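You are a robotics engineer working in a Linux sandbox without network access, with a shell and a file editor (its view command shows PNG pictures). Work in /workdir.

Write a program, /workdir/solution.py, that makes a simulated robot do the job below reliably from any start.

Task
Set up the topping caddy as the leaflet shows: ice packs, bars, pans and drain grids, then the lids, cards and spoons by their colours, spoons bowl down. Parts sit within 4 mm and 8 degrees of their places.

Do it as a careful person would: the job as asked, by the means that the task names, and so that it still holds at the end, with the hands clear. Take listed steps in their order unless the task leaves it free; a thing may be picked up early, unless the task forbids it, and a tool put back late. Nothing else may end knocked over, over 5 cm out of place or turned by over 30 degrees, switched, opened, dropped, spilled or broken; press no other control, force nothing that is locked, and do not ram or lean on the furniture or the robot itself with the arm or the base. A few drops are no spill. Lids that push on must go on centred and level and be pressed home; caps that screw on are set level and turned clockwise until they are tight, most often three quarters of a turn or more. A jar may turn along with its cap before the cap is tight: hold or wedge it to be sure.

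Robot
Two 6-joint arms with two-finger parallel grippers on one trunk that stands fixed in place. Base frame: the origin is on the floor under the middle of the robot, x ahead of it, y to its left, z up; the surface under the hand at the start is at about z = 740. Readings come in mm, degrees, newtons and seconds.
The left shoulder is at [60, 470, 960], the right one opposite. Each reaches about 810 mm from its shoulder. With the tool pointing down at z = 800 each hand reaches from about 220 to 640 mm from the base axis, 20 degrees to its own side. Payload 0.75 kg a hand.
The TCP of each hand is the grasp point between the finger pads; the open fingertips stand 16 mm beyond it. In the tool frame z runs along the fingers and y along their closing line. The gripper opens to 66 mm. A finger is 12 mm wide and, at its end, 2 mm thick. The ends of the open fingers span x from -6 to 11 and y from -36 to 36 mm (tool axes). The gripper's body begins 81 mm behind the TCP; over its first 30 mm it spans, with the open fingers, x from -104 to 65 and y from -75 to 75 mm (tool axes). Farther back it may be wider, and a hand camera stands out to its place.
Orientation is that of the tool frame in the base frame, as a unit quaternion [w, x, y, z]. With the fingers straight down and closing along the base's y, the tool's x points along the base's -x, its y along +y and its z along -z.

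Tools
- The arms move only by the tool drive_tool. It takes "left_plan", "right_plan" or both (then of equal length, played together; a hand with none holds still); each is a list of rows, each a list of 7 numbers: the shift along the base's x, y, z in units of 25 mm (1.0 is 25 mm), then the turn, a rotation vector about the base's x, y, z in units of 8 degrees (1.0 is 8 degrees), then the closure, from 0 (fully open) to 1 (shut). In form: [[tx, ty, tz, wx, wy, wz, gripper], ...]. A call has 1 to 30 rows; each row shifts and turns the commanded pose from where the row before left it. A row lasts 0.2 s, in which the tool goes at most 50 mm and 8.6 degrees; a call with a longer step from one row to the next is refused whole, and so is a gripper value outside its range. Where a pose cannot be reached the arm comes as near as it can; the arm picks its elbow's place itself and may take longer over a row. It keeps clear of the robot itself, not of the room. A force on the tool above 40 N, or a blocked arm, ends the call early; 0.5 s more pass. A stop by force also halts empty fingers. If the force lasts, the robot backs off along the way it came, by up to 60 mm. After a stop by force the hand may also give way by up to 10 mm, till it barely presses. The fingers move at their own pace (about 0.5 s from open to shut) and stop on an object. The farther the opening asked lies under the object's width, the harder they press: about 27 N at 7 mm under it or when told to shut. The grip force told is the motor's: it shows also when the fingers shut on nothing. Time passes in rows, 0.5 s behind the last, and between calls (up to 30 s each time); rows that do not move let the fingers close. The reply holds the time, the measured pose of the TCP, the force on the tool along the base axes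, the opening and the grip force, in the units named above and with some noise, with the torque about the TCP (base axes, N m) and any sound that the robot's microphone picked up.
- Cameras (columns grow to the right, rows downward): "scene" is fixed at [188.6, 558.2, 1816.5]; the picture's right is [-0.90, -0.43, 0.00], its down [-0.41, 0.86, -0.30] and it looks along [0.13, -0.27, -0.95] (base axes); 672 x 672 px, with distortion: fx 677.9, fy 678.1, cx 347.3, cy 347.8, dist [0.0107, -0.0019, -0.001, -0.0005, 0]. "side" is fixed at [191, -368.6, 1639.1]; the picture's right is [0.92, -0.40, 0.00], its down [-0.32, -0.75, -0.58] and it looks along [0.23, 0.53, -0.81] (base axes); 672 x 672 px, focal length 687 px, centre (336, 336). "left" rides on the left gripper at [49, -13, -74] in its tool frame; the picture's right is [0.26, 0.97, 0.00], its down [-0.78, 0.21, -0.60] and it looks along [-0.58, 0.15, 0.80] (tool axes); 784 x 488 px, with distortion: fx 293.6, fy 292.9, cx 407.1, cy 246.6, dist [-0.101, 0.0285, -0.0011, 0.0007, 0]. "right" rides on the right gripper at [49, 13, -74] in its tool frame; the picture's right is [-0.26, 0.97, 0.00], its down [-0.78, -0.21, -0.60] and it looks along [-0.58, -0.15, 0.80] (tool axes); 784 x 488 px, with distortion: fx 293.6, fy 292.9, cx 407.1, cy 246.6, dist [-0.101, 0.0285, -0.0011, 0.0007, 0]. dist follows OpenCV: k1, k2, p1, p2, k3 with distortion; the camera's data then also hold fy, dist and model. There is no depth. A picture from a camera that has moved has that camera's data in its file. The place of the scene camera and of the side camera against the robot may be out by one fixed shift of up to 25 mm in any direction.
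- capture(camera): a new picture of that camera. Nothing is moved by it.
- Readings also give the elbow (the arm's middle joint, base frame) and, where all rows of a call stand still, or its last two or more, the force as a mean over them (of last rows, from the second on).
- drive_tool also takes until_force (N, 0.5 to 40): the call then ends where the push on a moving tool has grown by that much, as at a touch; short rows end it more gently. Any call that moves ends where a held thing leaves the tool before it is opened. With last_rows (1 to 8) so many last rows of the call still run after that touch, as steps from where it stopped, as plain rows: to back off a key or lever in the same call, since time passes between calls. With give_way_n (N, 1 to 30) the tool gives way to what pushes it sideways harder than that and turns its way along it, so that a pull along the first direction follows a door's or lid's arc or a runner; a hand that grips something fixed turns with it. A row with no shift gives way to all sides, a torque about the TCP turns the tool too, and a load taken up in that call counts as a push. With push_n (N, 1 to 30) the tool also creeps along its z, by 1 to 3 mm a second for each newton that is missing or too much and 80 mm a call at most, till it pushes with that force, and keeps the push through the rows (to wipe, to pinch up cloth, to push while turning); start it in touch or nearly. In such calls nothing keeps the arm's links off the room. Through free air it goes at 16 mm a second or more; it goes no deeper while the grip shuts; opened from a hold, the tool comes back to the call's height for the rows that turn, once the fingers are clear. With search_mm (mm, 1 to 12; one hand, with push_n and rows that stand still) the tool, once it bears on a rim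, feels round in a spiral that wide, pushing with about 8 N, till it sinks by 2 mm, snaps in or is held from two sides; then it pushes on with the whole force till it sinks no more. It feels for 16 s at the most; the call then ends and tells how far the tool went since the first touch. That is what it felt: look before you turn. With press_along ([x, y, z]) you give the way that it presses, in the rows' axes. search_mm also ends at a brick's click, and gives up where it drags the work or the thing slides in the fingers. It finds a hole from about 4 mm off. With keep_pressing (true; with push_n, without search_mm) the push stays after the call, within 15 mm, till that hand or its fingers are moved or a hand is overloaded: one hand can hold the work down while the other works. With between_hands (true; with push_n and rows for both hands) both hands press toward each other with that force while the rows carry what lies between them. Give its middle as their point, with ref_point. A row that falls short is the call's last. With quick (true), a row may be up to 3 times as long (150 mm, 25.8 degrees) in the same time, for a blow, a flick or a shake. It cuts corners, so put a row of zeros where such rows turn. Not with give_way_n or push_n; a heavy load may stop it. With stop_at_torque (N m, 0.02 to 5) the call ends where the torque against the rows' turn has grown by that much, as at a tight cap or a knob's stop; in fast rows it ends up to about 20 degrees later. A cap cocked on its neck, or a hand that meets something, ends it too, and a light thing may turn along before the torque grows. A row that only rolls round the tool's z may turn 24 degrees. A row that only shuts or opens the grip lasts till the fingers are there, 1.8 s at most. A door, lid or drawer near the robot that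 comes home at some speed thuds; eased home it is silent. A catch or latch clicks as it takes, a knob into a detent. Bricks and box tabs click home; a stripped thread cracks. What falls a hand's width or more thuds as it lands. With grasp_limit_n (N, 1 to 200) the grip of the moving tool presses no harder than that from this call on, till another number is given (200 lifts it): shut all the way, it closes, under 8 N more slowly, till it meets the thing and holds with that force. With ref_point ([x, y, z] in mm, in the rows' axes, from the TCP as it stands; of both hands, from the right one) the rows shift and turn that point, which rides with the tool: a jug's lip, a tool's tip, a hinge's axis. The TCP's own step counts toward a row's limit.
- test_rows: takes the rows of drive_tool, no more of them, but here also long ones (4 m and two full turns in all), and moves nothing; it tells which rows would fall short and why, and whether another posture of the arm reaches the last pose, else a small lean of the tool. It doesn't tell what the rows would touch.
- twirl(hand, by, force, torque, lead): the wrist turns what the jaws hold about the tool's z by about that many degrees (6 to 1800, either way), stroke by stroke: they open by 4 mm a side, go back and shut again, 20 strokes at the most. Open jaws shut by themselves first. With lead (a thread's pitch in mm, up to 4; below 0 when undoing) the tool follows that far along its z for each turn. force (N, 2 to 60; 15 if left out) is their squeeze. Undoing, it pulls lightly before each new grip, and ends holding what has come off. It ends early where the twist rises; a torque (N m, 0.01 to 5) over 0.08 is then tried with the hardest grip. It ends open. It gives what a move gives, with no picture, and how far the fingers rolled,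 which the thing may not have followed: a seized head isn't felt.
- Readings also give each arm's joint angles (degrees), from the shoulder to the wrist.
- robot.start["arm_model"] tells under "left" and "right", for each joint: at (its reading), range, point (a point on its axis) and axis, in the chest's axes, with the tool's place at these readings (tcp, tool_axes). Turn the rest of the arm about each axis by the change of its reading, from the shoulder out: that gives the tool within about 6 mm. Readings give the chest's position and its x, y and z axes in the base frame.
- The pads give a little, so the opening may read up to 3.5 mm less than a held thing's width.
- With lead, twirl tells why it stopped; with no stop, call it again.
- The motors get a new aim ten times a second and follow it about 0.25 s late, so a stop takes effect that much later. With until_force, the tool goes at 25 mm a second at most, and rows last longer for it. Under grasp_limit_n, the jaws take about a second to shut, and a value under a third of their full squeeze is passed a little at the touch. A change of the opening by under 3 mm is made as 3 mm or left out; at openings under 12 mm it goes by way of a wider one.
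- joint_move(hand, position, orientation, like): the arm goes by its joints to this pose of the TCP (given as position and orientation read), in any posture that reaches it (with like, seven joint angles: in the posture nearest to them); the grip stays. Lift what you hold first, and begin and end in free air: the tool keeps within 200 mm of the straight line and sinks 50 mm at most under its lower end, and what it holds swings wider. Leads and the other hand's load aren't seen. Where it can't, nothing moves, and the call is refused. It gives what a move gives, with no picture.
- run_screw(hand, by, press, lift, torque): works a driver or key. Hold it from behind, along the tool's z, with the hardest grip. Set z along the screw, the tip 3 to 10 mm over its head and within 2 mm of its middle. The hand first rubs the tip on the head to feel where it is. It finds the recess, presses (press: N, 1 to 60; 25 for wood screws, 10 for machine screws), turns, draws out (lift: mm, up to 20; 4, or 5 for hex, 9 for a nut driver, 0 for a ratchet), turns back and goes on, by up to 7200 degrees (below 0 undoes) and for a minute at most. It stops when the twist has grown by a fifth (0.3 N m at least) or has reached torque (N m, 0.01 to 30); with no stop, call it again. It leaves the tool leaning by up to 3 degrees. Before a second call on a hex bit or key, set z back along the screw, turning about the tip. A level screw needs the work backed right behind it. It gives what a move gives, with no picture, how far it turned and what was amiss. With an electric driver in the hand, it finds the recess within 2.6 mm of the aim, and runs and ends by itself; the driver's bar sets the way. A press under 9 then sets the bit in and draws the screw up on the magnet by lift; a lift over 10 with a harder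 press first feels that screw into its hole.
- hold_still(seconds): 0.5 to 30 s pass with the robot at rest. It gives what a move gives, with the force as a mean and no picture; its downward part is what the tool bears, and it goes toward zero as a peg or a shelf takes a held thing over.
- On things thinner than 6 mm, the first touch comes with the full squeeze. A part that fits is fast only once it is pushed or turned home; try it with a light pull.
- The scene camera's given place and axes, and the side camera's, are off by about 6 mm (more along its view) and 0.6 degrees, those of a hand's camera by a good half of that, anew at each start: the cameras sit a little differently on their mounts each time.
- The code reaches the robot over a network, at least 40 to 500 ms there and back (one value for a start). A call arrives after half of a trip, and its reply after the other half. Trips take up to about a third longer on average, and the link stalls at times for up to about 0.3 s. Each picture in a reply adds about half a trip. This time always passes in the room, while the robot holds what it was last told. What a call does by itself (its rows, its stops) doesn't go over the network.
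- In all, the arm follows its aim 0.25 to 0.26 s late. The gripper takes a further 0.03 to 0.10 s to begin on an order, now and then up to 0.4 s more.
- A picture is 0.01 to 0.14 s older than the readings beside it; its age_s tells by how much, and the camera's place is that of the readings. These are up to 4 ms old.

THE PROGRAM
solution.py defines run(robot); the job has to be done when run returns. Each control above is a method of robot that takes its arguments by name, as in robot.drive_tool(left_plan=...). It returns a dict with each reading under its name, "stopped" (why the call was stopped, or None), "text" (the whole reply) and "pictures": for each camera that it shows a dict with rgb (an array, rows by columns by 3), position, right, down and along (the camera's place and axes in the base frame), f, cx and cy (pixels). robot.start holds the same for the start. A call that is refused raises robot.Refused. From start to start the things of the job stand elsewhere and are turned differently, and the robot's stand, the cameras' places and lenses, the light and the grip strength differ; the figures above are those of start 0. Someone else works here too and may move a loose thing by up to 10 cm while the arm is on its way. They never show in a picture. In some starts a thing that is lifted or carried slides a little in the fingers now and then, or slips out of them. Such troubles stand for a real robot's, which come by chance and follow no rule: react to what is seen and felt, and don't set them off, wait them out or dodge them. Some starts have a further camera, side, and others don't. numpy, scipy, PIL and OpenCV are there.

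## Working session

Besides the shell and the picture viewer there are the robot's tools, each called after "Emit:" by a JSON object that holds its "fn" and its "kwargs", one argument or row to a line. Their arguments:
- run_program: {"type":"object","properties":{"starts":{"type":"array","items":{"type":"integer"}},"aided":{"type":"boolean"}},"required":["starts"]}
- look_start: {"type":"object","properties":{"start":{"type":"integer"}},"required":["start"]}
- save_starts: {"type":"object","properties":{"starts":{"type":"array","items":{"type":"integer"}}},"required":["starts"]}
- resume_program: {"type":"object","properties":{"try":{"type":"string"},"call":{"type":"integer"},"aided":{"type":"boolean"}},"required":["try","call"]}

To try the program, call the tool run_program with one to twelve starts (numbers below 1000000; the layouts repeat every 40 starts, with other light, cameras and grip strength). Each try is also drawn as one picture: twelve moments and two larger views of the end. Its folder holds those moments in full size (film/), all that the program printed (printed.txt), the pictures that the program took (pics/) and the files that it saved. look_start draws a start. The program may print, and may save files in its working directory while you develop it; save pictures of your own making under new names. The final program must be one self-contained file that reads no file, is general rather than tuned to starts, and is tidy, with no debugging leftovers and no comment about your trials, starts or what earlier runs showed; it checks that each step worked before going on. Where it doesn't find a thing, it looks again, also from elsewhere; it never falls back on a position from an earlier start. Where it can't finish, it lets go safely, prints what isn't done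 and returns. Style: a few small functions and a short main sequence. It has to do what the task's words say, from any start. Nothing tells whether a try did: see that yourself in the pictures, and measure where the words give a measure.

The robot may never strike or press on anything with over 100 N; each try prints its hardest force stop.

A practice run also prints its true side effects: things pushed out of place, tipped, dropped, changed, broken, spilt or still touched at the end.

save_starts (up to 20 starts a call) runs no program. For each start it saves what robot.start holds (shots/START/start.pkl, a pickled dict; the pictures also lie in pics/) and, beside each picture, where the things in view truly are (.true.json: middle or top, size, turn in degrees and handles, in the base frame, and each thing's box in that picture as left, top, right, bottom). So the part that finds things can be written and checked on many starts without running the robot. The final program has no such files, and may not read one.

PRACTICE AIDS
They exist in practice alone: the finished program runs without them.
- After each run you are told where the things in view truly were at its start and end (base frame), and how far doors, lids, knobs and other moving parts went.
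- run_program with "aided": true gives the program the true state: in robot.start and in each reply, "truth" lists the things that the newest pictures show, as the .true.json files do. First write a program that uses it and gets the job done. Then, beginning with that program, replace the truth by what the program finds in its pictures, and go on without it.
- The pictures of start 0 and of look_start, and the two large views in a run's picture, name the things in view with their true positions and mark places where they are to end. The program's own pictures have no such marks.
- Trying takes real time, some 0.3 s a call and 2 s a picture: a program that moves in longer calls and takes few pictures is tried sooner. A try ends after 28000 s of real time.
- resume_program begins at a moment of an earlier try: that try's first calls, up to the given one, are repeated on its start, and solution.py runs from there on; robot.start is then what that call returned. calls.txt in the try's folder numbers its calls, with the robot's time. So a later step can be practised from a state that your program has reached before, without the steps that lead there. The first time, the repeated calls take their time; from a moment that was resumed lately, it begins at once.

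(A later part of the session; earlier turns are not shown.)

```bash
cd /workdir; cat src/g_find.py src/e_table.py
```

```text
# ---------------------------------------------------------------- finding things

BETWEEN_TRAYS = ((330, 680), (-100, 400))
CADDY_VIEWS = {    # distance, lean, roll and spin
    "left": [(300, 15, 0, 0), (220, 0, 15, -60), (200, -10, -15, -130), (210, 30, -15, 60), (220, 30, 15, 130)],
    "right": [(330, 20, 0, 0), (300, 35, 15, 50), (300, 20, -15, -50), (300, 45, 0, -120)]}
TRAYS_FROM_CADDY = {"left": (0, 305, 0), "right": (0, -310, 0)}    # roughly
LANDMARKS = {"left": {LID: 3, PAN: 3}, "right": {ICE: 2, GRID: 3}}
SMALL_PARTS = {"left": {CARD: 3}, "right": {SPOON: 3, BAR: 2}}
SEEN, SURE = 0.57, 0.7    # shares of a thing's edges that the pictures show
GROUNDS = {BAR: (TRAY_FLOOR + 6, TABLE), SPOON: (TRAY_FLOOR + 4,)}


def around(point, reach):
    return np.array(point[:2])[:, None] + (-reach, reach)


def best_fit(fits):
    return max(fits, key=lambda found: found.support, default=Fit(None))


def spot_caddy(table, view, reach=70):
    """Finds the caddy in a view that may be some degrees off."""
    caddy = table.caddy
    area = BETWEEN_TRAYS if caddy.place is None else around(caddy.place[:3, 3], reach)
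    return best_fit(fit(caddy, [view], guess @ turned(z=turn), (6, 6, 12, 4, 4, 4))
                    for _, guess in search(caddy, [view], area, TABLE, 3) for turn in (0, 180))


def calibrate(table, arms):
    """Looks at the caddy in many postures, to learn its place and the arms' joint errors."""
    sightings = []
    for arm in arms:
        for way in CADDY_VIEWS[arm.side] * 2:
            if sum(sighting.arm is arm for sighting in sightings) == len(CADDY_VIEWS[arm.side]):
                break
            middle = np.mean(BETWEEN_TRAYS, 1) if table.caddy.place is None else table.caddy.place[:2, 3]
            view = look_toward(table, arm, np.r_[middle, TABLE + 35], *way)
            found = spot_caddy(table, view)
            if found.support > 0.72:
                sightings.append(Sighting(arm, view, table.caddy, TABLE, found))
                table.caddy.place = found.place
                solve_errors(arms, sightings)
        park(table, arm)
        if sum(sighting.arm is arm for sighting in sightings) < 2:
            raise Trouble(f"the {arm.side} hand does not find the caddy")
    return sightings


def best_views(views, thing):
    """The three views that show the most of a thing, and from nearest by."""
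    points = carry(thing.place, corners(thing.shape.bounds))

    def worth(view):
        return (view.shows(view.pixels(points)).mean() + 0.1) / np.linalg.norm(view.place[:3, 3] - points.mean(0))
    return sorted(views, key=worth)[-3:]


def is_free(table, thing):
    """Whether no other part is known to be where a thing is thought to be."""
    def heights(thing):
        return np.sort(carry(thing.place, corners(thing.shape.bounds))[:, 2])[[0, -1]]

    def shares_room(other):
        top = TABLE + 9 if other.shape is CADDY else heights(other)[1]
        return min(high, top) > max(low, heights(other)[0]) + 2 and overlap(thing, other) > 0.3

    low, high = heights(thing)
    return not any(shares_room(other) for other in table.placed() if other.shape in (*GRASPS, CADDY))


def find(table, things, views, area, steps=(0,)):
    """Searches an area for like things, and places as many of them as it is sure of."""
    shape, colour, found = things[0].shape, things[0].colour, []
    spread = (3, 4, 6, 8, 4, 3) if shape is BAR else (3, 3, 3, 3, 3, 3)
    for ground in np.add.outer(steps, GROUNDS.get(shape, [TRAY_FLOOR])).ravel():
        guesses = [Thing(shape, colour, guess) for _, guess in search(things[0], views, area, ground, 30)]
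        guesses = [thing for thing in guesses if is_free(table, thing)][:len(things) + (6 if shape is BAR else 3)]
        found += [fit(thing, best_views(views, thing), thing.place, spread, table.placed()) for thing in guesses]
    waiting = list(things)
    for result in sorted(found, key=lambda result: -result.evidence):
        if waiting and result.support > 0.55 and is_free(table, Thing(shape, colour, result.place)):
            waiting.pop().place = result.place


def find_stock(table, stock, views, area):
    """Adds the parts of some kinds to the table, found or not."""
    added = []
    for shape, count in stock.items():
        colours = {ICE: ["blue"], LID: LANES, CARD: LANES, SPOON: LANES}.get(shape, [None])
        for colour in colours:
            things = [Thing(shape, colour) for _ in range(count // len(colours))]
            table.things += things
            find(table, things, views, area)
            added += things
    return [thing for thing in added if thing.place is not None]


def find_tray(table, views, area):
    tray = Thing(TRAY)
    for _, guess in search(tray, views, area, TABLE, 1):
        tray.place = levelled(fit(tray, views, guess, (3, 3, 1, 0.3, 0.3, 2), table.placed()).place, TABLE)
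        table.things.append(tray)


def add_fittings(table):
    """Adds the holders that the cards stand in and the rails that the spoons lie on."""
    trays = table.of_kind(TRAY)
    for thing in table.placed():
        if thing.shape is CARD:
            table.things.append(Thing(HOLDER, place=levelled(thing.place, TRAY_FLOOR)))
    spoons = [thing.place[:3, 3] for thing in table.placed() if thing.shape is SPOON]
    if spoons and trays:
        places = [tray.place @ turned(z=turn) for tray in trays for turn in (0, 180)]
        place = min(places, key=lambda place: np.linalg.norm(carry(place, (75, 87, 0)) - np.median(spoons, 0)))
        table.things.append(Thing(RAILS, place=place))


def look_over(table, arm, middle):
    """Takes pictures of a part of the table about as large as a tray."""
    spots = ((-115, -1), (0, -1), (100, -1), (100, 1), (0, 1), (-115, 1))
    return [look_toward(table, arm, middle + (x, 60 * side, 0), 225, 5, -12 * side, (20 if x else -20) * side) for x, side in spots]


def take_stock(table, arms, arm, views, sightings):
    """Finds an arm's tray and parts. The large parts also tell more about the joint errors."""
    area = around(table.caddy.place[:3, 3] + TRAYS_FROM_CADDY[arm.side], 210)
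    for thing in find_stock(table, LANDMARKS[arm.side], views, area):
        for view in best_views(views, thing):
            found = fit(thing, [view], thing.place, (3, 3, 3, 1, 1, 1), table.placed(thing))
            if found.support > 0.65:
                sightings.append(Sighting(arm, view, thing, TRAY_FLOOR, found))
    solve_errors(arms, sightings)
    views = [view.seen_from(arm.tool(view.joints) @ arm.mount) for view in views]
    find_tray(table, views, area)
    find_stock(table, SMALL_PARTS[arm.side], views, area)


def survey(table, arms):
    """Finds the caddy, the trays and all the parts."""
    sightings = calibrate(table, arms)
    for arm in arms:
        views = look_over(table, arm, table.caddy.place[:3, 3] + TRAYS_FROM_CADDY[arm.side])
        park(table, arm)
        take_stock(table, arms, arm, views, sightings)
    add_fittings(table)


# ---------------------------------------------------------------- looking closely

def middle_of(thing):
    return thing.place @ pose(thing.shape.bounds.mean(0))


def doubt(table, thing, views):
    """How unsure of a thing's pose some views would leave us."""
    gains = np.vstack([edge_gains(view, *visible_edges(thing.shape, thing.place, view, table.placed(thing)),
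                                  middle_of(thing), thing) for view in views])
    variances = np.diag(np.linalg.inv(gains.T @ gains / 10 + np.diag([0.05] * 6 + [BLOOM ** -2])))
    return variances[:3].sum() + 0.3 * variances[3:6].sum()


def best_viewpoint(table, arm, things, other_eyes, distance=170):
    """The posture whose view of some things adds most to the views from other camera poses."""
    target, blank = np.mean([middle_of(thing)[:3, 3] for thing in things], 0), arm.view(arm.lens)
    like = other_eyes[-1] @ invert(arm.mount) if other_eyes else arm.tool()

    def worth(joints, cost):
        views = [blank.seen_from(eye) for eye in (*other_eyes, arm.tool(joints) @ arm.mount)]
        return np.log(sum(doubt(table, thing, views) for thing in things)) + 0.15 * cost

    options = list(zip(*viewpoints(table, arm, target, distance, like)))[:40]
    return min(options, key=lambda option: worth(*option))[0]


def refit(table, thing, views):
    """Fits a thing about its place, and moves it by much only if the views clearly say so."""
    near, far = (fit(thing, views, thing.place, spread, table.placed(thing), middle_of(thing))
                 for spread in ((2, 2, 1.2, 1.5, 1.5, 2.5), (6, 6, 7, 11, 11, 8)))
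    return far if far.support > max(near.support + 0.08, SURE - 0.05) else near


def measure(table, arm, things, views, distance=170):
    """Places things by some views, with more views while in doubt. What is not seen is lost."""
    for more in (True, True, False):
        fits = [refit(table, thing, views) for thing in things]
        if not more or min(found.support for found in fits) > SURE:
            break
        eyes = [view.place for view in views]
        views = [*views, look_from(table, arm, best_viewpoint(table, arm, things, eyes, distance))]
    for thing, found in zip(things, fits):
        thing.near, thing.place = middle_of(thing)[:3, 3], found.place if found.support > SEEN else None
    for thing in things:
        if thing.place is None:
            raise Trouble(f"the {thing} is not where it was")


def sight_caddy(table, arm, view):
    """Corrects the caddy's place to where a view has it; tells whether it is seen there."""
    others = table.placed(table.caddy)
    if arm.load:
        others.append(Thing(arm.load.shape, place=arm.tool() @ arm.load.place))
    found = fit(table.caddy, [view], levelled(table.caddy.place, TABLE), (2.5, 2.5, 1, 0.3, 0.3, 1), others)
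    if found.support > 0.5:
        table.move_caddy(found.place)
    return found.support > 0.5


def seek_caddy(table, arm):
    """Looks for the caddy from farther away."""
    for way in CADDY_VIEWS[arm.side]:
        view = look_toward(table, arm, carry(table.caddy.place, (0, 0, 35)), 320, *way[1:])
        found = spot_caddy(table, view, 130)
        if found.support > 0.5:
            return table.move_caddy(levelled(found.place, TABLE))
    raise Trouble("the caddy is not to be found")


def inspect(table, arm, things, distance=170):
    """Measures how things sit in the caddy: from where the camera is, and from another side."""
    views = []
    for view in (arm.look(), None):
        view = view or look_from(table, arm, best_viewpoint(table, arm, things, [views[0].place], distance))
        before = table.caddy.place
        sight_caddy(table, arm, view)
        views = [old.seen_from(table.caddy.place @ invert(before) @ old.place) for old in views] + [view]
    measure(table, arm, things, views, distance)


def nearest_arm(arms, point):
    return min(arms, key=lambda arm: np.linalg.norm(arm.shoulder - point))


def seek(table, arms, thing):
    """Looks for a lost thing: around where it was, and then over both trays and the caddy."""
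    spots = [table.caddy.place[:3, 3] + step for step in (*TRAYS_FROM_CADDY.values(), 0)]
    if thing.near is not None:
        spots = [thing.near, *sorted(spots, key=lambda spot: np.linalg.norm(spot - thing.near))]
    for spot in spots:
        arm = nearest_arm(arms, spot)
        clear_way(table, arms, arm)
        find(table, [thing], look_over(table, arm, np.r_[spot[:2], TABLE]), around(spot, 180), (0, -5, 8))
        if thing.place is not None:
            return
    raise Trouble(f"the {thing} is not to be found")


def clear_way(table, arms, working):
    for arm in arms:
        if arm is not working:
            park(table, arm)


# ---------------------------------------------------------------- what stands on the table

MAP_CORNER, MAP_SIZE = np.array([0, -800]), (1700, 1000)
STAND_FRONT, STAND_TOP = 195, 835    # the robot's own stand
PAD = pose((2.6, 0, 11))    # the middle of the pads, in tool axes


def outline_points(vertices, step):
    """Points along all the lines between some vertices."""
    lines = [line(a, b, step)[:, :3] for a, b in itertools.combinations(vertices, 2)]
    return np.vstack([vertices, *lines])


FINGER_POINTS = np.vstack([outline_points(FINGER_PIECES[0], 12), *FINGER_PIECES[1:]])
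BODY_POINTS = np.array([(x, y, -81) for x in np.linspace(-104, 65, 9) for y in np.linspace(-75, 75, 9)
                        if abs(x) < 45 or abs(y) < 40]
                       + [(x, y, z) for x in (35, 65) for y in (-30, 0, 30) for z in (-66, -111)]
                       + [(-104, y, -150) for y in (-40, 0, 40)]
                       + [(x, y, -HAND) for x in (-30, 30) for y in (-30, 30)])


def hand_points(gap, load=None):
    """Points on a gripper and on what it holds, in tool axes."""
    points = [*both_fingers(FINGER_POINTS, gap), BODY_POINTS]
    if load:
        points.append(carry(load.place, outline_points(corners(load.shape.bounds), 15)))
    return np.vstack(points)


def heights_at(relief, points):
    cells = np.clip(np.rint(points[..., :2] - MAP_CORNER), 0, (MAP_SIZE[1] - 1, MAP_SIZE[0] - 1)).astype(int)
    return relief[cells[..., 1], cells[..., 0]]


def clearance(relief, tools, points):
    """How far above the relief points stay that ride on a tool, or on each of many."""
    points = points @ np.swapaxes(tools[..., :3, :3], -1, -2) + tools[..., None, :3, 3]
    return (points[..., 2] - heights_at(relief, points)).min(-1)


def levelled(place, height):
    return pose((*place[:2, 3], height), (0, 0, yaw_of(place)))


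def overlap(a, b):
    """The share of the smaller thing's footprint that lies on the other's."""
    def footprint(thing):
        return cv2.convexHull(carry(thing.place, corners(thing.shape.bounds))[:, :2].astype(np.float32))
    a, b = footprint(a), footprint(b)
    return cv2.intersectConvexConvex(a, b)[0] / min(cv2.contourArea(a), cv2.contourArea(b))


class Table:
    """The things whose places are known."""

    def __init__(self):
        self.caddy = Thing(CADDY)
        self.things = [self.caddy]
        self.drawn = False    # whether the caddy has been drawn nearer

    def placed(self, *but):
        return [thing for thing in self.things if thing.place is not None and thing not in but]

    def of_kind(self, shape, colour=None):
        return [thing for thing in self.things if thing.shape is shape and thing.colour == colour]

    def contents(self):
        """What is in the caddy, or on it."""
        def is_inside(thing):
            middle = carry(invert(self.caddy.place) @ thing.place, thing.shape.bounds.mean(0))
            return (abs(middle - CADDY.bounds.mean(0))[:2] < (122, 101)).all()
        return [thing for thing in self.placed(self.caddy) if is_inside(thing)]

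    def move_caddy(self, place):
        """Takes a new pose for the caddy and all that is in it."""
        change = place @ invert(self.caddy.place)
        for thing in self.contents():
            thing.place = change @ thing.place
        self.caddy.place = place

    def extent(self):
        """The part of the table that the trays and the caddy span: rows x and y."""
        points = np.vstack([carry(thing.place, corners(thing.shape.bounds))
                            for thing in self.placed() if thing.shape in (TRAY, CADDY)])
        return np.array([points.min(0), points.max(0)]).T[:2]

    def relief(self, margin=0, *but):
        """The height of the highest thing within a margin of each square mm."""
        relief = np.full(MAP_SIZE, TABLE, np.float32)
        blocks = [carry(thing.place, corners(block)) for thing in self.placed(*but) for block in thing.shape.blocks]
        for block in sorted(blocks, key=lambda block: block[:, 2].max()):
            hull = cv2.convexHull(np.rint(16 * (block[:, :2] - MAP_CORNER)).astype(np.int32))
            cv2.fillConvexPoly(relief, hull, float(block[:, 2].max()), shift=4)
        if self.of_kind(TRAY):    # the leaflet leans back behind the trays
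            beyond = MAP_CORNER[0] + np.arange(MAP_SIZE[1]) - self.extent()[0, 1] - 25
            np.maximum(relief, TABLE + 2.5 * beyond.astype(np.float32), out=relief)
        else:
            np.maximum(relief, TABLE + 90, out=relief)
        relief[:, :STAND_FRONT - MAP_CORNER[0]] = STAND_TOP
        return cv2.dilate(relief, np.ones((2 * margin + 1,) * 2, np.uint8)) if margin else relief


def route(table, arm, goal):
    """Joints that lead up, across and down to a posture, clear of all that is known."""
    relief, points = np.maximum(table.relief(15), TABLE + 40), hand_points(max(arm.gap, arm.opening), arm.load)
    start, end = arm.tool(), arm.tool(goal)
    for level in min(start[2, 3], end[2, 3]) + np.arange(0, 300, 15):
        up, down = (arm.line_to(raised(tool, max(level - tool[2, 3], 0)), tool) for tool in (start, end))
        across = np.linspace(up[-1], down[-1], 3 + int(abs(up[-1] - down[-1]).max() / 3))
        if min(clearance(relief, arm.tool(joints), points) for joints in across) > 20:
            break
    return np.vstack([up, across, down[::-1], goal])


def travel(table, arm, goal, **options):
    arm.follow(route(table, arm, goal), **options)


def park(table, arm):
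    goal = arm.joints_for(arm.over(np.sign(arm.shoulder[1]) * 10, 280, 240))
    if abs(goal - arm.joints).max() > 8:
        travel(table, arm, goal)


ATTITUDES = np.array([turned(roll, -lean) @ turned(z=spin) @ DOWN for lean in range(-30, 61, 10)
                      for roll in range(-45, 46, 15) for spin in range(-180, 180, 20)])


def viewpoints(table, arm, target, distance, like):
    """Postures that look at a point, each from another side, and their costs.

    The cheapest come first: those at about a distance, with the tool turned like a given pose.
    """
    sight = arm.mount[:3, :3] @ unit(np.array([0, -0.35, 1]))
    extra = np.repeat([0, 30, 60, 100, 150, 220], len(ATTITUDES))
    tools = np.tile(turned(z=arm.bearing(target)) @ ATTITUDES, (6, 1, 1))
    aimed = arm.mount[:3, 3] + (distance + extra)[:, None] * sight
    tools[:, :3, 3] = target - np.einsum("nij,nj->ni", tools[:, :3, :3], aimed)
    joints = arm.joints_for(tools)
    turn = np.degrees(np.arccos(np.clip((tools[:, :3, :3] * like[:3, :3]).sum((1, 2)) / 2 - 0.5, -1, 1)))
    costs = strain(joints) + extra / 40 + turn / 40
    order = np.argsort(costs)[:min(np.isfinite(costs).sum(), 1500)]
    order = order[clearance(table.relief(15), tools[order], hand_points(FULL_GAP, arm.load)[::2]) > 22]
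    if not len(order):
        raise Trouble(f"the {arm.side} hand cannot look at {target.round()}")
    sides = np.rint((tools[order, :3, :3] @ sight)[:, :2] / 0.25)
    order = order[np.sort(np.unique(sides, axis=0, return_index=True)[1])]
    return joints[order], costs[order]


def look_from(table, arm, joints):
    travel(table, arm, joints, first=None if arm.load else FULL_GAP)
    return arm.look()


def look_toward(table, arm, target, distance, lean, roll, spin):
    """Takes a picture of a point, with the tool turned about as asked."""
    like = turned(z=arm.bearing(target)) @ turned(roll, -lean) @ turned(z=spin) @ DOWN
    return look_from(table, arm, viewpoints(table, arm, target, distance, like)[0][0])
```

```bash
cd /workdir; cat src/d_arm.py src/a_geometry.py
```

```text
# ---------------------------------------------------------------- the arms

UPPER_ARM, FOREARM, HAND, SHOULDER_BEND = 305.94, 300.0, 200.0, 11.31
LOWEST, HIGHEST = np.array([-100, -60, 22, -150, 14, -172]), np.array([100, 69, 150, 150, 122, 172])
FULL_GAP = 66.0
DOWN = turned(y=180)


class Trouble(Exception):
    """A step did not go as it should."""


def reading_pose(reply, side):
    w, *axis = reply[side + "_orientation"]
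    angle = np.degrees(2 * np.arctan2(np.linalg.norm(axis), w))
    return pose(reply[side + "_position"], angle * unit(np.array(axis)))


def strain(joints):
    """How awkward postures are: endless beyond the joints' limits."""
    spare = np.minimum(joints - LOWEST, HIGHEST - joints)
    cost = 3 * np.exp(-spare / (5, 2, 5, 20, 8, 6)).sum(-1) + (joints[..., 5] / 200) ** 2
    return np.where((spare > 0).all(-1), cost, np.inf)


def backed(tool, distance):
    return tool @ pose((0, 0, -distance))


def step_between(start, end):
    """The shift and the turn from one pose to another, in base axes."""
    return np.r_[end[:3, 3] - start[:3, 3], to_twist(end @ invert(start))[3:]]


def stepped(start, step):
    return pose(start[:3, 3] + step[:3], rotation(step[3:]) @ start[:3, :3])


def limited(step, shift, turn):
    return step / max(1, np.linalg.norm(step[:3]) / shift, np.linalg.norm(step[3:]) / turn)


@dataclass(eq=False)
class Load(Thing):
    """A thing in the fingers, placed in tool axes."""
    thing: Thing = None
    taken: np.ndarray = None    # how it was taken, or where it has slid to
    width: float = 0.0
    catches: int = 0            # how often it has caught on the way into its slot


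class Arm:
    """One arm with its gripper and camera. Joints are as read; poses are the true ones."""

    def __init__(self, robot, side):
        self.robot, self.side = robot, side
        model, chest = robot.start["arm_model"][side], np.round(robot.start["chest position"])
        self.shoulder = chest + model["point"][1]
        self.error = np.zeros(6)        # true joint angles less the readings
        self.flange = pose()            # where the fingers truly sit on the wrist
        self.lens = robot.start["pictures"][side]
        self.nominal_mount = invert(pose(chest + model["tcp"], squared_up(model["tool_axes"]))) @ camera_pose(self.lens)
        self.mount = self.nominal_mount
        self.push = np.zeros(6)         # which way each joint was last driven
        self.opening = FULL_GAP
        self.load = None
        self.read(robot.start)
        self.aim = self.command(self.joints)    # where the robot's command is believed to stand

    def read(self, reply):
        self.joints = self.inverse(reading_pose(reply, self.side))
        self.gap = reply[self.side + "_finger_gap"]

    def forward(self, joints):
        heading = rotation((0, 0, joints[0]))
        upper = heading @ rotation((0, joints[1] + SHOULDER_BEND, 0))
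        fore = heading @ rotation((0, joints[1] + joints[2], 0))
        tool = fore @ rotation((0, 0, joints[3])) @ rotation((0, joints[4], 0)) @ rotation((0, 0, joints[5]))
        return pose(self.shoulder + UPPER_ARM * upper[:, 2] + FOREARM * fore[:, 2] + HAND * tool[:, 2], tool)

    def inverse(self, places):
        x, y, z = np.moveaxis(places[..., :3, 3] - HAND * places[..., :3, 2] - self.shoulder, -1, 0)
        span = np.sqrt(x * x + y * y + z * z)
        heading, slope = np.arctan2(y, x), np.arctan2(np.hypot(x, y), z)
        upper, fore = (np.arccos(np.clip((a * a + span * span - b * b) / (2 * a * span), -1, 1))
                       for a, b in ((UPPER_ARM, FOREARM), (FOREARM, UPPER_ARM)))
        side = np.stack([-np.sin(heading), np.cos(heading), 0 * heading], -1)
        along = np.sin(slope + fore)[..., None] * np.cross(side, UP) + np.cos(slope + fore)[..., None] * UP
        rest = np.stack([np.cross(side, along), side, along], -2) @ places[..., :3, :3]
        angles = [heading, slope - upper, upper + fore, np.arctan2(rest[..., 1, 2], rest[..., 0, 2]),
                  np.arccos(np.clip(rest[..., 2, 2], -1, 1)), np.arctan2(rest[..., 2, 1], -rest[..., 2, 0])]
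        return np.degrees(np.stack(angles, -1)) + (0, -SHOULDER_BEND, SHOULDER_BEND, 0, 0, 0)

    def tool(self, joints=None):
        return self.forward((self.joints if joints is None else joints) + self.error) @ self.flange

    def joints_for(self, tools):
        return self.inverse(tools @ invert(self.flange)) - self.error

    def nearest_joints(self, tool):
        """Joints for a pose; one that is too far away is drawn in toward the shoulder."""
        inward = unit((self.shoulder - tool[:3, 3]) * (1, 1, 0))
        joints = self.joints_for(np.array([pose(inward * step) @ tool for step in np.arange(0, 120, 0.5)]))
        within = (joints[:, 2] > LOWEST[2] - 1) & (joints[:, 1] < HIGHEST[1] + 0.5)
        return np.clip(joints[np.argmax(within)], LOWEST - 1, HIGHEST + 1)

    def bearing(self, point):
        return np.degrees(np.arctan2(point[1] - self.shoulder[1], point[0] - self.shoulder[0]))

    def over(self, heading, radius, height, lean=0.0):
        """A pose that points down, placed by its bearing and distance from the shoulder."""
        return pose((*self.shoulder[:2], TABLE + height), (0, 0, heading)) @ pose((radius, 0, 0), (0, 180 - lean, 0))

    def view(self, data):
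        fingers = [carry(invert(self.mount), finger)
                   for piece in FINGER_PIECES for finger in both_fingers(piece, self.gap)]
        return View(data, self.tool() @ self.mount, fingers, self.joints)

    def sees(self, tool, points):
        """Which of some points are in the camera's picture beyond the fingertips, with the tool at a pose."""
        x, y, z = carry(invert(tool @ self.mount), points).T
        return (abs(x) < 1.2 * z) & (y > -0.8 * z) & (y < 0.1 * z)

    def look(self):
        data = self.robot.capture(camera=self.side)["pictures"][self.side]
        self.joints = self.inverse(camera_pose(data) @ invert(self.nominal_mount))
        return self.view(data)

    def command(self, joints):
        """The pose to ask for, so that weight and friction leave the joints at some angles."""
        upper, fore = np.sin(np.radians([joints[1] + SHOULDER_BEND, joints[1] + joints[2]]))
        weight = np.array([0, -0.9 * upper - 0.5 * fore, -0.55 * fore, 0, 0, 0])
        friction = np.array([0.12, 0.5 + 0.47 * upper, 0.37, 0.12, 0.12, 0.12])
        return self.forward(joints + weight + self.push * friction)

    def learn(self):
        """Corrects where the command is believed to stand, by where the arm has come to rest."""
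        step = step_between(self.aim, self.command(self.joints))
        step[3:] *= np.linalg.norm(step[3:]) > 0.7
        self.aim = stepped(self.aim, limited(step / 2, 5, 1))

    def row_to(self, aim, opening):
        step = limited(step_between(self.aim, aim), 49, 8.4)
        self.aim, self.opening = stepped(self.aim, step), opening
        return [*map(float, step / (25, 25, 25, 8, 8, 8)), float(1 - opening / FULL_GAP)]

    def drive(self, aims, openings):
        """Sends the command through some poses, one row each."""
        steps = list(zip(aims, openings))
        for first in range(0, len(steps), 30):
            rows = [self.row_to(*step) for step in steps[first:first + 30]]
            reply = self.robot.drive_tool(**{self.side + "_plan": rows})
            self.read(reply)
            if reply["stopped"] or "out of reach" in reply["text"]:
                self.push *= not reply["stopped"]
                asked, self.aim = self.aim, self.command(self.joints)
                if self.load and "left the tool" in reply["text"]:
                    raise Trouble(f"the {self.lose()} slipped out of the {self.side} hand")
                if reply["stopped"] or np.linalg.norm((self.aim - asked)[:3, 3]) > 12:
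                    raise Trouble(f"the {self.side} arm did not get through: {reply['stopped'] or 'out of reach'}")

    def lose(self):
        """Gives up the load for lost below the hand."""
        thing, middle = self.load.thing, carry(self.tool() @ self.load.place, self.load.shape.bounds.mean(0))
        thing.near, self.load = np.r_[middle[:2], TRAY_FLOOR], None
        return thing

    def grip(self, opening):
        self.drive([self.aim] * 3, [opening] * 3)

    def paced(self, path, speed):
        """Joint angles along a path, some mm apart and closer at both ends."""
        path = np.vstack([self.joints, path])
        tools = [self.forward(joints) for joints in path]
        steps = np.array([offset(a, b) for a, b in zip(tools, tools[1:])]).reshape(-1, 2, 3)
        run = np.r_[0, np.cumsum((np.linalg.norm(steps, axis=2) / (speed, 7.5)).max(1) + 1e-6)]
        pace = np.r_[0.3, 0.7, np.ones(int(run[-1])), 0.7, 0.3]
        return np.stack([np.interp(np.cumsum(pace) / pace.sum() * run[-1], run, column) for column in path.T], 1)

    def play(self, rows, first=None, then=None):
        """Moves through joint angles, one row each, with the fingers set first or afterwards."""
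        aims, last = [self.aim] * (2 if first else 0), self.joints
        for joints in rows:
            moved = abs(joints - last) > 0.1
            self.push, last = np.where(moved, np.sign(joints - last), self.push), np.where(moved, joints, last)
            aims.append(self.command(joints))
        self.drive(aims + aims[-1:] * 3, [first or self.opening] * (len(aims) + 1) + [then or first or self.opening] * 2)

    def follow(self, path, speed=35, **fingers):
        """Moves along joint angles through free air."""
        self.play(self.paced(path, speed), **fingers)
        self.learn()
        if np.linalg.norm(offset(self.tool(), self.tool(path[-1]))[:3]) > 18:
            raise Trouble(f"the {self.side} arm is held up")

    def line_to(self, tool, start=None):
        """Joints along the straight way to a pose."""
        start = self.tool() if start is None else start
        way = offset(start, tool)
        shares = np.linspace(0, 1, 2 + int(np.linalg.norm(way[:3]) / 8))[1:]
        return np.array([self.nearest_joints(start @ from_twist(share * way)) for share in shares])

    def slide(self, tool, speed=18, **fingers):
        self.follow(self.line_to(tool), speed, **fingers)

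    def creep(self, tool, speed=7):
        """Moves slowly and straight, where the hand may touch something."""
        self.play(self.paced(self.line_to(tool), speed))

    def miss(self, tool, point):
        """The way from a point that rides on the tool to where a pose puts it."""
        return carry(tool, point) - carry(self.tool(), point)

    def go_on(self, tool, step, point, gain=0.4, wiggle=0.0):
        """Steps on from about a pose, making up for part of the miss at a point.

        The wrist may wiggle the fingers in circles of some mm on the way: it has the least friction.
        """
        before, onward = self.command(self.joints), self.nearest_joints(pose(step) @ tool) - self.joints
        self.push = np.where(abs(onward) > 0.35, np.sign(onward), self.push)
        wrist = backed(stepped(self.aim, step_between(before, self.command(self.joints))), HAND)
        step, aims = step + gain * self.miss(tool, point), []
        for share in np.linspace(0, 1, 29 if wiggle else 2 + int(np.linalg.norm(step) / 5))[1:]:
            sway = np.degrees(wiggle / HAND) * np.sin(np.pi * share ** 1.4) ** 0.6 * np.exp(22j * share)
            sunk = pose(step * share ** (0.55 if wiggle else 1))
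            aims.append(backed(sunk @ wrist @ turned(sway.real, sway.imag), -HAND))
        self.drive(aims + aims[-1:] * 2, [self.opening] * (len(aims) + 2))

    def settle(self, tool, point, way, **fingers):
        """Runs up to a pose. Each joint comes in as it will go on, so its friction stays the same."""
        goal = self.nearest_joints(tool)
        onward = goal - self.nearest_joints(pose(-12 * way) @ tool)
        onward = np.copysign(np.maximum(abs(onward), (0.5, 0.9, 0.9, 0, 0, 0)), onward)
        run_up = (backed(self.tool(goal - onward), HAND) - backed(self.tool(goal), HAND))[:3, 3]
        far, near, nearer = (pose(share * run_up) @ tool for share in (1.4, 0.7, 0.3))
        rows = self.paced(self.line_to(far), 18)
        self.play(np.vstack([rows, np.linspace(rows[-1], self.nearest_joints(near), 4)]), **fingers)
        self.go_on(near, -0.4 * run_up, point, 0.85)
        self.go_on(nearer, -0.3 * run_up, point, 0.5)


# ---------------------------------------------------------------- calibration

LIKELY_ERRORS = np.array([1.5, 0.6, 0.6, 4, 2, 4, 0.8, 0.8, 0.8, 0.3, 0.3, 0.3])


def find_mount(arm):
    """Finds where the hand's camera sits from how it sees the fingers."""
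    view = View(arm.look().data, arm.nominal_mount)
    found = fit(Thing(fingers_shape(arm.gap)), [view], pose(), (3, 3, 3, 0.4, 0.4, 0.4), frame=view.place)
    if found.support > 0.55:
        arm.mount = invert(found.place) @ arm.nominal_mount
    return found.support > 0.55


@dataclass
class Sighting:
    """Where a camera saw a thing that stands level at a known height."""
    arm: Arm
    view: View
    thing: Thing
    height: float
    found: Fit

    def __post_init__(self):
        self.in_tool = self.arm.mount @ invert(self.view.place) @ self.found.place
        spread = 3 * np.linalg.inv(self.found.certainty + 1e-3 * np.eye(6)) + np.diag([0.2, 0.2, 0.3, 0.05, 0.05, 0.04]) ** 2
        self.weight = np.linalg.cholesky(np.linalg.inv(spread)).T

    def misfit(self):
        return self.weight @ offset(self.arm.tool(self.view.joints) @ self.in_tool, self.thing.place)


def solve_errors(arms, sightings):
    """Sets the arms' joint errors and the things' places so that all sightings agree."""
    heights = {sighting.thing: sighting.height for sighting in sightings}

    def misfit(values):
        for arm, own in zip(arms, values[:24].reshape(2, 12) * LIKELY_ERRORS):
            arm.error, arm.flange = own[:6], from_twist(own[6:])
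        for (thing, height), (x, y, yaw) in zip(heights.items(), values[24:].reshape(-1, 3)):
            thing.place = pose((x, y, height), (0, 0, yaw))
        return np.concatenate([values[:24], *(sighting.misfit() for sighting in sightings)])

    values = np.concatenate([*(np.r_[arm.error, to_twist(arm.flange)] / LIKELY_ERRORS for arm in arms),
                             *([*thing.place[:2, 3], yaw_of(thing.place)] for thing in heights)])
    for caution in (0, 0.2, 0.4, 0.4):
        now = misfit(values)
        gains = np.stack([misfit(values + 0.01 * step) - now for step in np.eye(len(values))], 1) / 0.01
        trust = 1 / np.sqrt(1 + (caution * now) ** 2)
        values -= np.linalg.lstsq(gains * trust[:, None], now * trust, rcond=None)[0]
    misfit(values)
"""Sets up the topping caddy: ice packs, bars, pans, drain grids, lids, cards and spoons.

Lengths are in mm and angles in degrees. A pose is a 4 x 4 matrix, in the base frame unless
its name says otherwise. Everything is found by fitting its shape to hand-camera pictures.
"""
import functools
import itertools
from dataclasses import dataclass, field, replace

import cv2
import numpy as np
from scipy.spatial.distance import cdist

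TABLE = 740.0
TRAY_FLOOR = TABLE + 4
UP = np.array([0.0, 0.0, 1.0])


# ---------------------------------------------------------------- poses

def rotation(vector):
    return cv2.Rodrigues(np.radians(np.asarray(vector, float)))[0]


def pose(at=(0, 0, 0), turn=(0, 0, 0)):
    """The pose at a point, turned by a rotation vector or a rotation matrix."""
    matrix = np.eye(4)
    matrix[:3, :3] = turn if np.ndim(turn) == 2 else rotation(turn)
    matrix[:3, 3] = at
    return matrix


def turned(x=0.0, y=0.0, z=0.0):
    return pose(turn=(x, y, z))


def raised(place, height):
    return pose((0, 0, height)) @ place


def invert(place):
    return pose(-place[:3, :3].T @ place[:3, 3], place[:3, :3].T)


def carry(place, points):
    return np.asarray(points, float) @ place[:3, :3].T + place[:3, 3]


def from_twist(vector):
    return pose(vector[:3], vector[3:])


def to_twist(place):
    return np.r_[place[:3, 3], np.degrees(cv2.Rodrigues(place[:3, :3].copy())[0].ravel())]


def offset(origin, place):
    """Shift and turn of a pose, in the axes of another."""
    return to_twist(invert(origin) @ place)


def yaw_of(place):
    return np.degrees(np.arctan2(place[1, 0], place[0, 0]))


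def tilt_of(place):
    return np.degrees(np.arccos(np.clip(place[2, 2], -1, 1)))


def squared_up(axes):
    u, _, v = np.linalg.svd(np.array(axes, float).T)
    return u @ v


def unit(vectors):
    return vectors / (np.linalg.norm(vectors, axis=-1, keepdims=True) + 1e-12)
```

```bash
cd /workdir; cat src/c_vision.py
```

```text
# ---------------------------------------------------------------- pictures

CHANNELS = {"red": [0], "green": [1], "blue": [2], "yellow": [0, 1]}
RANDOM = np.random.default_rng(0)
BLOOM = 0.3    # by how many mm a thing may look larger or smaller than it is


def camera_pose(data):
    return pose(data["position"], squared_up([data["right"], data["down"], data["along"]]))


def tint(rgb, colour):
    """How strongly each pixel has a colour, whatever its brightness."""
    high = rgb[..., CHANNELS[colour]].min(-1)
    low = np.delete(rgb, CHANNELS[colour], -1).max(-1)
    if colour == "red":    # a dull yellow is not a red
        low = low + np.maximum(rgb[..., 1] - rgb[..., 2], 0) / 2
    return (high - low) / (high + low + 20) - (0.1 if colour == "yellow" else 0)


def slopes(image):
    return [cv2.Sobel(image, -1, *order, scale=1 / 8) for order in ((1, 0), (0, 1))]


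def edge_tensor(rgb):
    """Products xx, xy and yy of the brightness slopes, relative to the local brightness."""
    light = cv2.GaussianBlur(rgb, (0, 0), 4) + 30
    x, y = (slope / light for slope in slopes(cv2.GaussianBlur(rgb, (0, 0), 0.8)))
    return np.dstack([(x * x).mean(2), (x * y).mean(2), (y * y).mean(2)])


def sample(image, pixels, how=cv2.INTER_LINEAR):
    return cv2.remap(image, pixels.astype(np.float32), None, how, borderMode=cv2.BORDER_REPLICATE)


class View:
    """A picture, the pose of its camera and the pixels that the fingers leave clear."""

    def __init__(self, data, place, fingers=(), joints=None):
        self.data, self.place, self.joints = data, place, joints
        self.rgb = data["rgb"][..., :3].astype(np.float32)
        self.clear = np.zeros(self.rgb.shape[:2], np.uint8)
        self.clear[3:-3, 3:-3] = 1
        self.layers = {}
        if len(fingers):
            self.clear &= ~self.covered(fingers)

    def seen_from(self, place):
        """The same picture, with its camera's pose given in another frame."""
        view = object.__new__(View)
        view.__dict__.update(self.__dict__, place=place)
        return view

    def covered(self, pieces):
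        """The pixels behind convex pieces that are given in the camera's axes."""
        mask = np.zeros_like(self.clear)
        for piece in pieces:
            pairs = np.array(list(itertools.combinations(piece, 2)))
            share = np.linspace(0, 1, 12)[:, None, None]
            points = (pairs[:, 0] * share + pairs[:, 1] * (1 - share)).reshape(-1, 3)
            points = points[points[:, 2] > 3]
            hull = cv2.convexHull((points[:, :2] / points[:, 2:]).astype(np.float32))[:, 0]
            rim = np.vstack([np.linspace(a, b, 20) for a, b in zip(hull, np.roll(hull, -1, 0))])
            cv2.fillPoly(mask, [self.project(np.c_[rim, np.ones(len(rim))]).astype(np.int32)], 1)
        return cv2.dilate(mask, np.ones((9, 9), np.uint8))

    def project(self, points):
        """Pixels of points that are given in the camera's axes."""
        depth = np.maximum(points[..., 2], 1e-3)
        x, y = points[..., 0] / depth, points[..., 1] / depth
        k1, k2, p1, p2, k3 = self.data.get("dist", np.zeros(5))
        r = np.minimum(x * x + y * y, 3.5)
        scale = 1 + r * (k1 + r * (k2 + r * k3))
        u = x * scale + 2 * p1 * x * y + p2 * (r + 2 * x * x)
        v = y * scale + 2 * p2 * x * y + p1 * (r + 2 * y * y)
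        u, v = self.data["f"] * u, self.data.get("fy", self.data["f"]) * v
        return np.clip(np.stack([u + self.data["cx"], v + self.data["cy"]], -1), -9000, 9000)

    def pixels(self, points):
        return self.project(carry(invert(self.place), points))

    def shows(self, pixels):
        height, width = self.clear.shape
        spot = np.clip(np.rint(pixels), 0, (width - 1, height - 1)).astype(int)
        return self.clear[spot[..., 1], spot[..., 0]] > 0

    def layer(self, colour):
        """The slopes of a colour, or without one the edge tensor, and their noise level."""
        if colour not in self.layers:
            if colour:
                layer = np.dstack(slopes(cv2.GaussianBlur(tint(self.rgb, colour), (0, 0), 0.9)))
                self.layers[colour] = layer, 0.015
            else:
                layer = edge_tensor(self.rgb)
                noise = np.sqrt(np.median((layer[..., 0] + layer[..., 2])[self.clear > 0]))
                self.layers[colour] = layer, 1.6 * noise + 0.002
        return self.layers[colour]

    def edges_near(self, pixels, normals, reach, colour):
        """Where edges cross the normals through some pixels: their distances and weights."""
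        layer, noise = self.layer(colour)
        steps = np.arange(-reach - 1, reach + 1.1, 1.0 if reach > 8 else 0.5)
        x, y = normals[:, :1], normals[:, 1:]
        track = pixels[:, None] + steps[:, None] * normals[:, None]
        aside = 1.5 * np.hstack([-y, x])[:, None]
        values = sum(sample(layer, track + k * aside, cv2.INTER_CUBIC) for k in (-1, 0, 1)) / 3
        if colour:
            across = -(values[..., 0] * x + values[..., 1] * y)
            whole = np.hypot(values[..., 0], values[..., 1])
        else:
            across = values[..., 0] * x * x + 2 * values[..., 1] * x * y + values[..., 2] * y * y
            across, whole = np.sqrt(abs(across)), np.sqrt(abs(values[..., 0] + values[..., 2]))
        before, here, after = across[:, :-2], across[:, 1:-1], across[:, 2:]
        peak = (here > before) & (here >= after) & (here > noise) & (here > 0.9 * whole[:, 1:-1])
        weight = peak * self.shows(track[:, 1:-1]) * here / (abs(here) + 2 * noise)
        nudge = 0.5 * (before - after) / np.minimum(before - 2 * here + after, -1e-9)
        where = steps[1:-1] + np.clip(nudge, -0.5, 0.5) * (steps[1] - steps[0])
        best = np.argsort(-weight, 1)[:, :2 + int(reach // 5)]
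        return np.take_along_axis(where, best, 1), np.take_along_axis(weight, best, 1)


# ---------------------------------------------------------------- fitting a shape to pictures

def hidden(points, eye, blocks, margin):
    """Whether boxes, grown by a margin, stand between points and the eye."""
    rays = (eye - points)[:, None] + 1e-9
    a = (blocks[:, 0] - margin - points[:, None]) / rays
    b = (blocks[:, 1] + margin - points[:, None]) / rays
    enter, leave = np.minimum(a, b).max(2), np.maximum(a, b).min(2)
    return ((enter < leave) & (leave > 1e-3) & (enter < 1)).any(1)


def outline(hulls, in_camera):
    """Samples of the outline of convex pieces, running clockwise in the picture."""
    def flat(points):
        points = carry(in_camera, points)
        return points[:, :2] / np.maximum(points[:, 2:], 1)

    rims = [hull[cv2.convexHull(flat(hull).astype(np.float32), returnPoints=False)[:, 0]]
            for hull in hulls]
    samples = []
    for rim in rims:
        ends = np.roll(rim, -1, 0)
        run = np.r_[0, np.cumsum(np.linalg.norm(flat(ends) - flat(rim), axis=1))]
        spots = np.linspace(0, run[-1], int(np.clip(run[-1] * 80, 40, 160)), endpoint=False)
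        side = np.searchsorted(run, spots, "right") - 1
        share = (spots - run[side]) / (run[side + 1] - run[side])
        edge = np.hstack([rim[side] + share[:, None] * (ends - rim)[side], unit(ends - rim)[side]])
        for other in (flat(other) for other in rims if other is not rim):
            along, to = np.roll(other, -1, 0) - other, flat(edge[:, :3])[:, None] - other
            edge = edge[(along[:, 0] * to[..., 1] < along[:, 1] * to[..., 0]).any(1)]
        samples.append(edge)
    return np.vstack(samples)


def visible_edges(shape, place, view, others):
    """The points of a shape's edges that a view should show, with their pixels and normals."""
    eye = view.place[:3, 3]
    if shape.hulls:
        edges = outline(shape.hulls, invert(view.place) @ place)
    else:
        edges = shape.edges
        edges = edges[~hidden(edges[:, :3], carry(invert(place), eye), shape.blocks, -0.4)]
    points = carry(place, edges[:, :3])
    pixels = view.pixels(points)
    along = view.pixels(carry(place, edges[:, :3] + 0.1 * edges[:, 3:])) - pixels
    keep = view.shows(pixels) & (carry(invert(view.place), points)[:, 2] > 20)
    keep &= np.linalg.norm(along, axis=1) > (0 if shape.hulls else 0.03)
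    for other in others:
        back = invert(other.place)
        local, local_eye = carry(back, points), carry(back, eye)
        near = np.flatnonzero(keep & hidden(local, local_eye, other.shape.bounds[None], 1))
        keep[near] = ~hidden(local[near], local_eye, other.shape.blocks, 0.5)
    along = unit(along[keep])
    return points[keep], pixels[keep], np.c_[along[:, 1], -along[:, 0]]


def edge_gains(view, points, pixels, normals, frame, body):
    """How far edge points move along their normals as a body shifts, turns in a frame, or swells."""
    pull = np.stack([((view.pixels(points + 0.05 * axis) - pixels) * normals).sum(1) / 0.05 for axis in np.eye(3)], 1)
    bounds, local = body.shape.bounds, carry(invert(body.place), points)
    swell = (pull @ body.place[:3, :3]) * (2 * local - bounds.sum(0)) / (bounds[1] - bounds[0])
    pull = pull @ frame[:3, :3]
    return np.c_[pull, np.radians(np.cross(carry(invert(frame), points), pull)), swell.sum(1)]


@dataclass
class Fit:
    place: np.ndarray
    support: float = 0.0            # the share of the expected edges that the pictures show
    count: int = 0                  # how many edge points were expected
    certainty: np.ndarray = None    # the pose's information matrix, from the pictures alone

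    @property
    def evidence(self):
        return self.count * (self.support - 0.45)


def snap(twists, gains, where, weight, spread, blurs):
    """Draws each of many pose guesses onto the edges near it; gives the best and its certainty."""
    pairs = (gains[:, :, None] * gains[:, None]).reshape(len(gains), -1)
    for blur in blurs:
        miss = where - (twists @ gains.T)[..., None]
        near = weight / (1 + (miss / blur) ** 2) ** 2
        total = near.sum(2) + 1e-9
        trust = total / (total + 0.3) / (2 * max(blur, 1) ** 2)
        goal = (near * where).sum(2) / total
        certainty = (trust @ pairs).reshape(-1, len(spread), len(spread))
        twists = np.linalg.solve(certainty + np.diag(spread ** -2), ((trust * goal) @ gains)[..., None])[..., 0]
    best = np.argmax(near.max(2).sum(1) - 0.01 * len(gains) * ((twists / spread) ** 2).sum(1))
    return twists[best], certainty[best]


def fit(thing, views, guess, spread, others=(), frame=None):
    """Fits a thing to views. Its guessed pose may be off by spread, along and about a frame."""
    frame = guess if frame is None else frame
    spread, twist = np.r_[spread, BLOOM], np.zeros(7)
    result = Fit(guess)
    for share, tries in ((1.0, 120), (0.35, 40), (0.05, 1), (0.0, 1)):
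        seen = [(view, *visible_edges(thing.shape, result.place, view, others)) for view in views]
        seen = [entry for entry in seen if len(entry[1])]
        if sum(len(entry[1]) for entry in seen) < 12:
            return Fit(guess)
        gains = np.vstack([edge_gains(*entry, frame, Thing(thing.shape, place=result.place)) for entry in seen])
        blur = share * np.percentile(np.linalg.norm(gains * spread, axis=1), 80)
        reach = np.clip(np.ceil(2.5 * blur), 4, 45)
        where, weight = map(np.vstack, zip(*(view.edges_near(pixels, normals, reach, thing.colour)
                                             for view, _, pixels, normals in seen)))
        where += (gains[:, :6] @ twist[:6])[:, None]
        some = slice(None, None, 1 + len(gains) // 300 if tries > 1 else 1)
        twists = twist + share * spread * RANDOM.normal(size=(tries, 7)) * (np.arange(tries) > 0)[:, None]
        blurs = np.geomspace(np.clip(blur / 2, 1.2, 6), 1, 7)
        twist, certainty = snap(twists, gains[some], where[some], weight[some], spread, blurs)
        found = ((abs(where - (gains @ twist)[:, None]) < 1.3) & (weight > 0)).any(1)
        place = from_twist(to_twist(frame @ from_twist(twist[:6]) @ invert(frame) @ guess))
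        result = Fit(place, found.mean(), len(found), certainty[:6, :6])
    return result


# ---------------------------------------------------------------- searching the table

CELL = 2


def level_grid(area, height, step):
    (x0, x1), (y0, y1) = area
    x, y = np.meshgrid(np.arange(x0, x1, step), np.arange(y0, y1, step))
    return np.dstack([x, y, np.full(x.shape, height)])


def top_view(views, area, height, colour):
    """What the views show on a level plane: a colour's share, or edges as doubled directions."""
    total = count = 0
    for view in views:
        points = level_grid(area, height, CELL if colour else CELL / 2)
        pixels = view.pixels(points)
        rays = view.place[:3, 3] - points
        weight = view.shows(pixels) * (rays[..., 2] / np.linalg.norm(rays, axis=2)) ** 4
        if colour:
            value = np.clip(tint(sample(view.rgb, pixels), colour) / 0.1 - 0.8, 0, 1)[..., None]
        else:
            xx, xy, yy = cv2.split(edge_tensor(sample(view.rgb, pixels)))
            strength = np.sqrt(xx + yy) + 1e-6
            crest = np.maximum(strength - cv2.GaussianBlur(strength, (0, 0), 2.5), 0)
            value = np.dstack([xx - yy, 2 * xy]) * (crest / (crest + view.layer(None)[1]) / strength ** 2)[..., None]
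        total, count = total + value * weight[..., None], count + weight
    result = (total / (count[..., None] + 0.02)).astype(np.float32)
    return result if colour else result[::2, ::2]


def search(thing, views, area, ground, most):
    """The likeliest poses of a thing that lies flat in an area of the table."""
    marks, margin = thing.shape.marks, int(np.linalg.norm(thing.shape.marks[:, :2], axis=1).max() / CELL) + 2
    wide = np.array(area) + np.array([-margin, margin]) * CELL
    levels = {z: top_view(views, wide, ground + z, thing.colour) for z in np.unique(marks[:, 2])}
    rows, columns = np.array(next(iter(levels.values())).shape[:2]) - 2 * margin
    best, best_yaw = np.full((rows, columns), -1, np.float32), np.zeros((rows, columns))
    for yaw in np.arange(0, 360 / len(thing.shape.turns), min(6, 110 / margin)):
        spots = margin + np.rint(carry(turned(z=yaw), marks[:, :3])[:, :2] / CELL).astype(int)
        score, layers = np.zeros((rows, columns), np.float32), {}
        for (column, row), mark in zip(spots, marks):
            key = mark[2], round(mark[3], 3) if thing.colour else round(np.degrees(np.arctan2(mark[4], mark[3])) % 180)
            if key not in layers:
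                if thing.colour:
                    layers[key] = levels[key[0]][..., 0] * key[1]
                else:
                    double = np.radians(2 * (key[1] + yaw))
                    layer = levels[key[0]] @ -np.float32([np.cos(double), np.sin(double)])
                    layers[key] = cv2.dilate(layer, np.ones((2, 2), np.uint8)) / len(marks)
            score += layers[key][row:row + rows, column:column + columns]
        best_yaw[score > best], best = yaw, np.maximum(best, score)
    peaks = np.argwhere((best == cv2.dilate(best, np.ones((9, 9), np.uint8))) & (best > 0.1))
    peaks = sorted(map(tuple, peaks), key=lambda peak: -best[peak])[:most]
    return [(best[row, column], pose((area[0][0] + CELL * column, area[1][0] + CELL * row, ground),
                                     (0, 0, best_yaw[row, column]))) for row, column in peaks]
```

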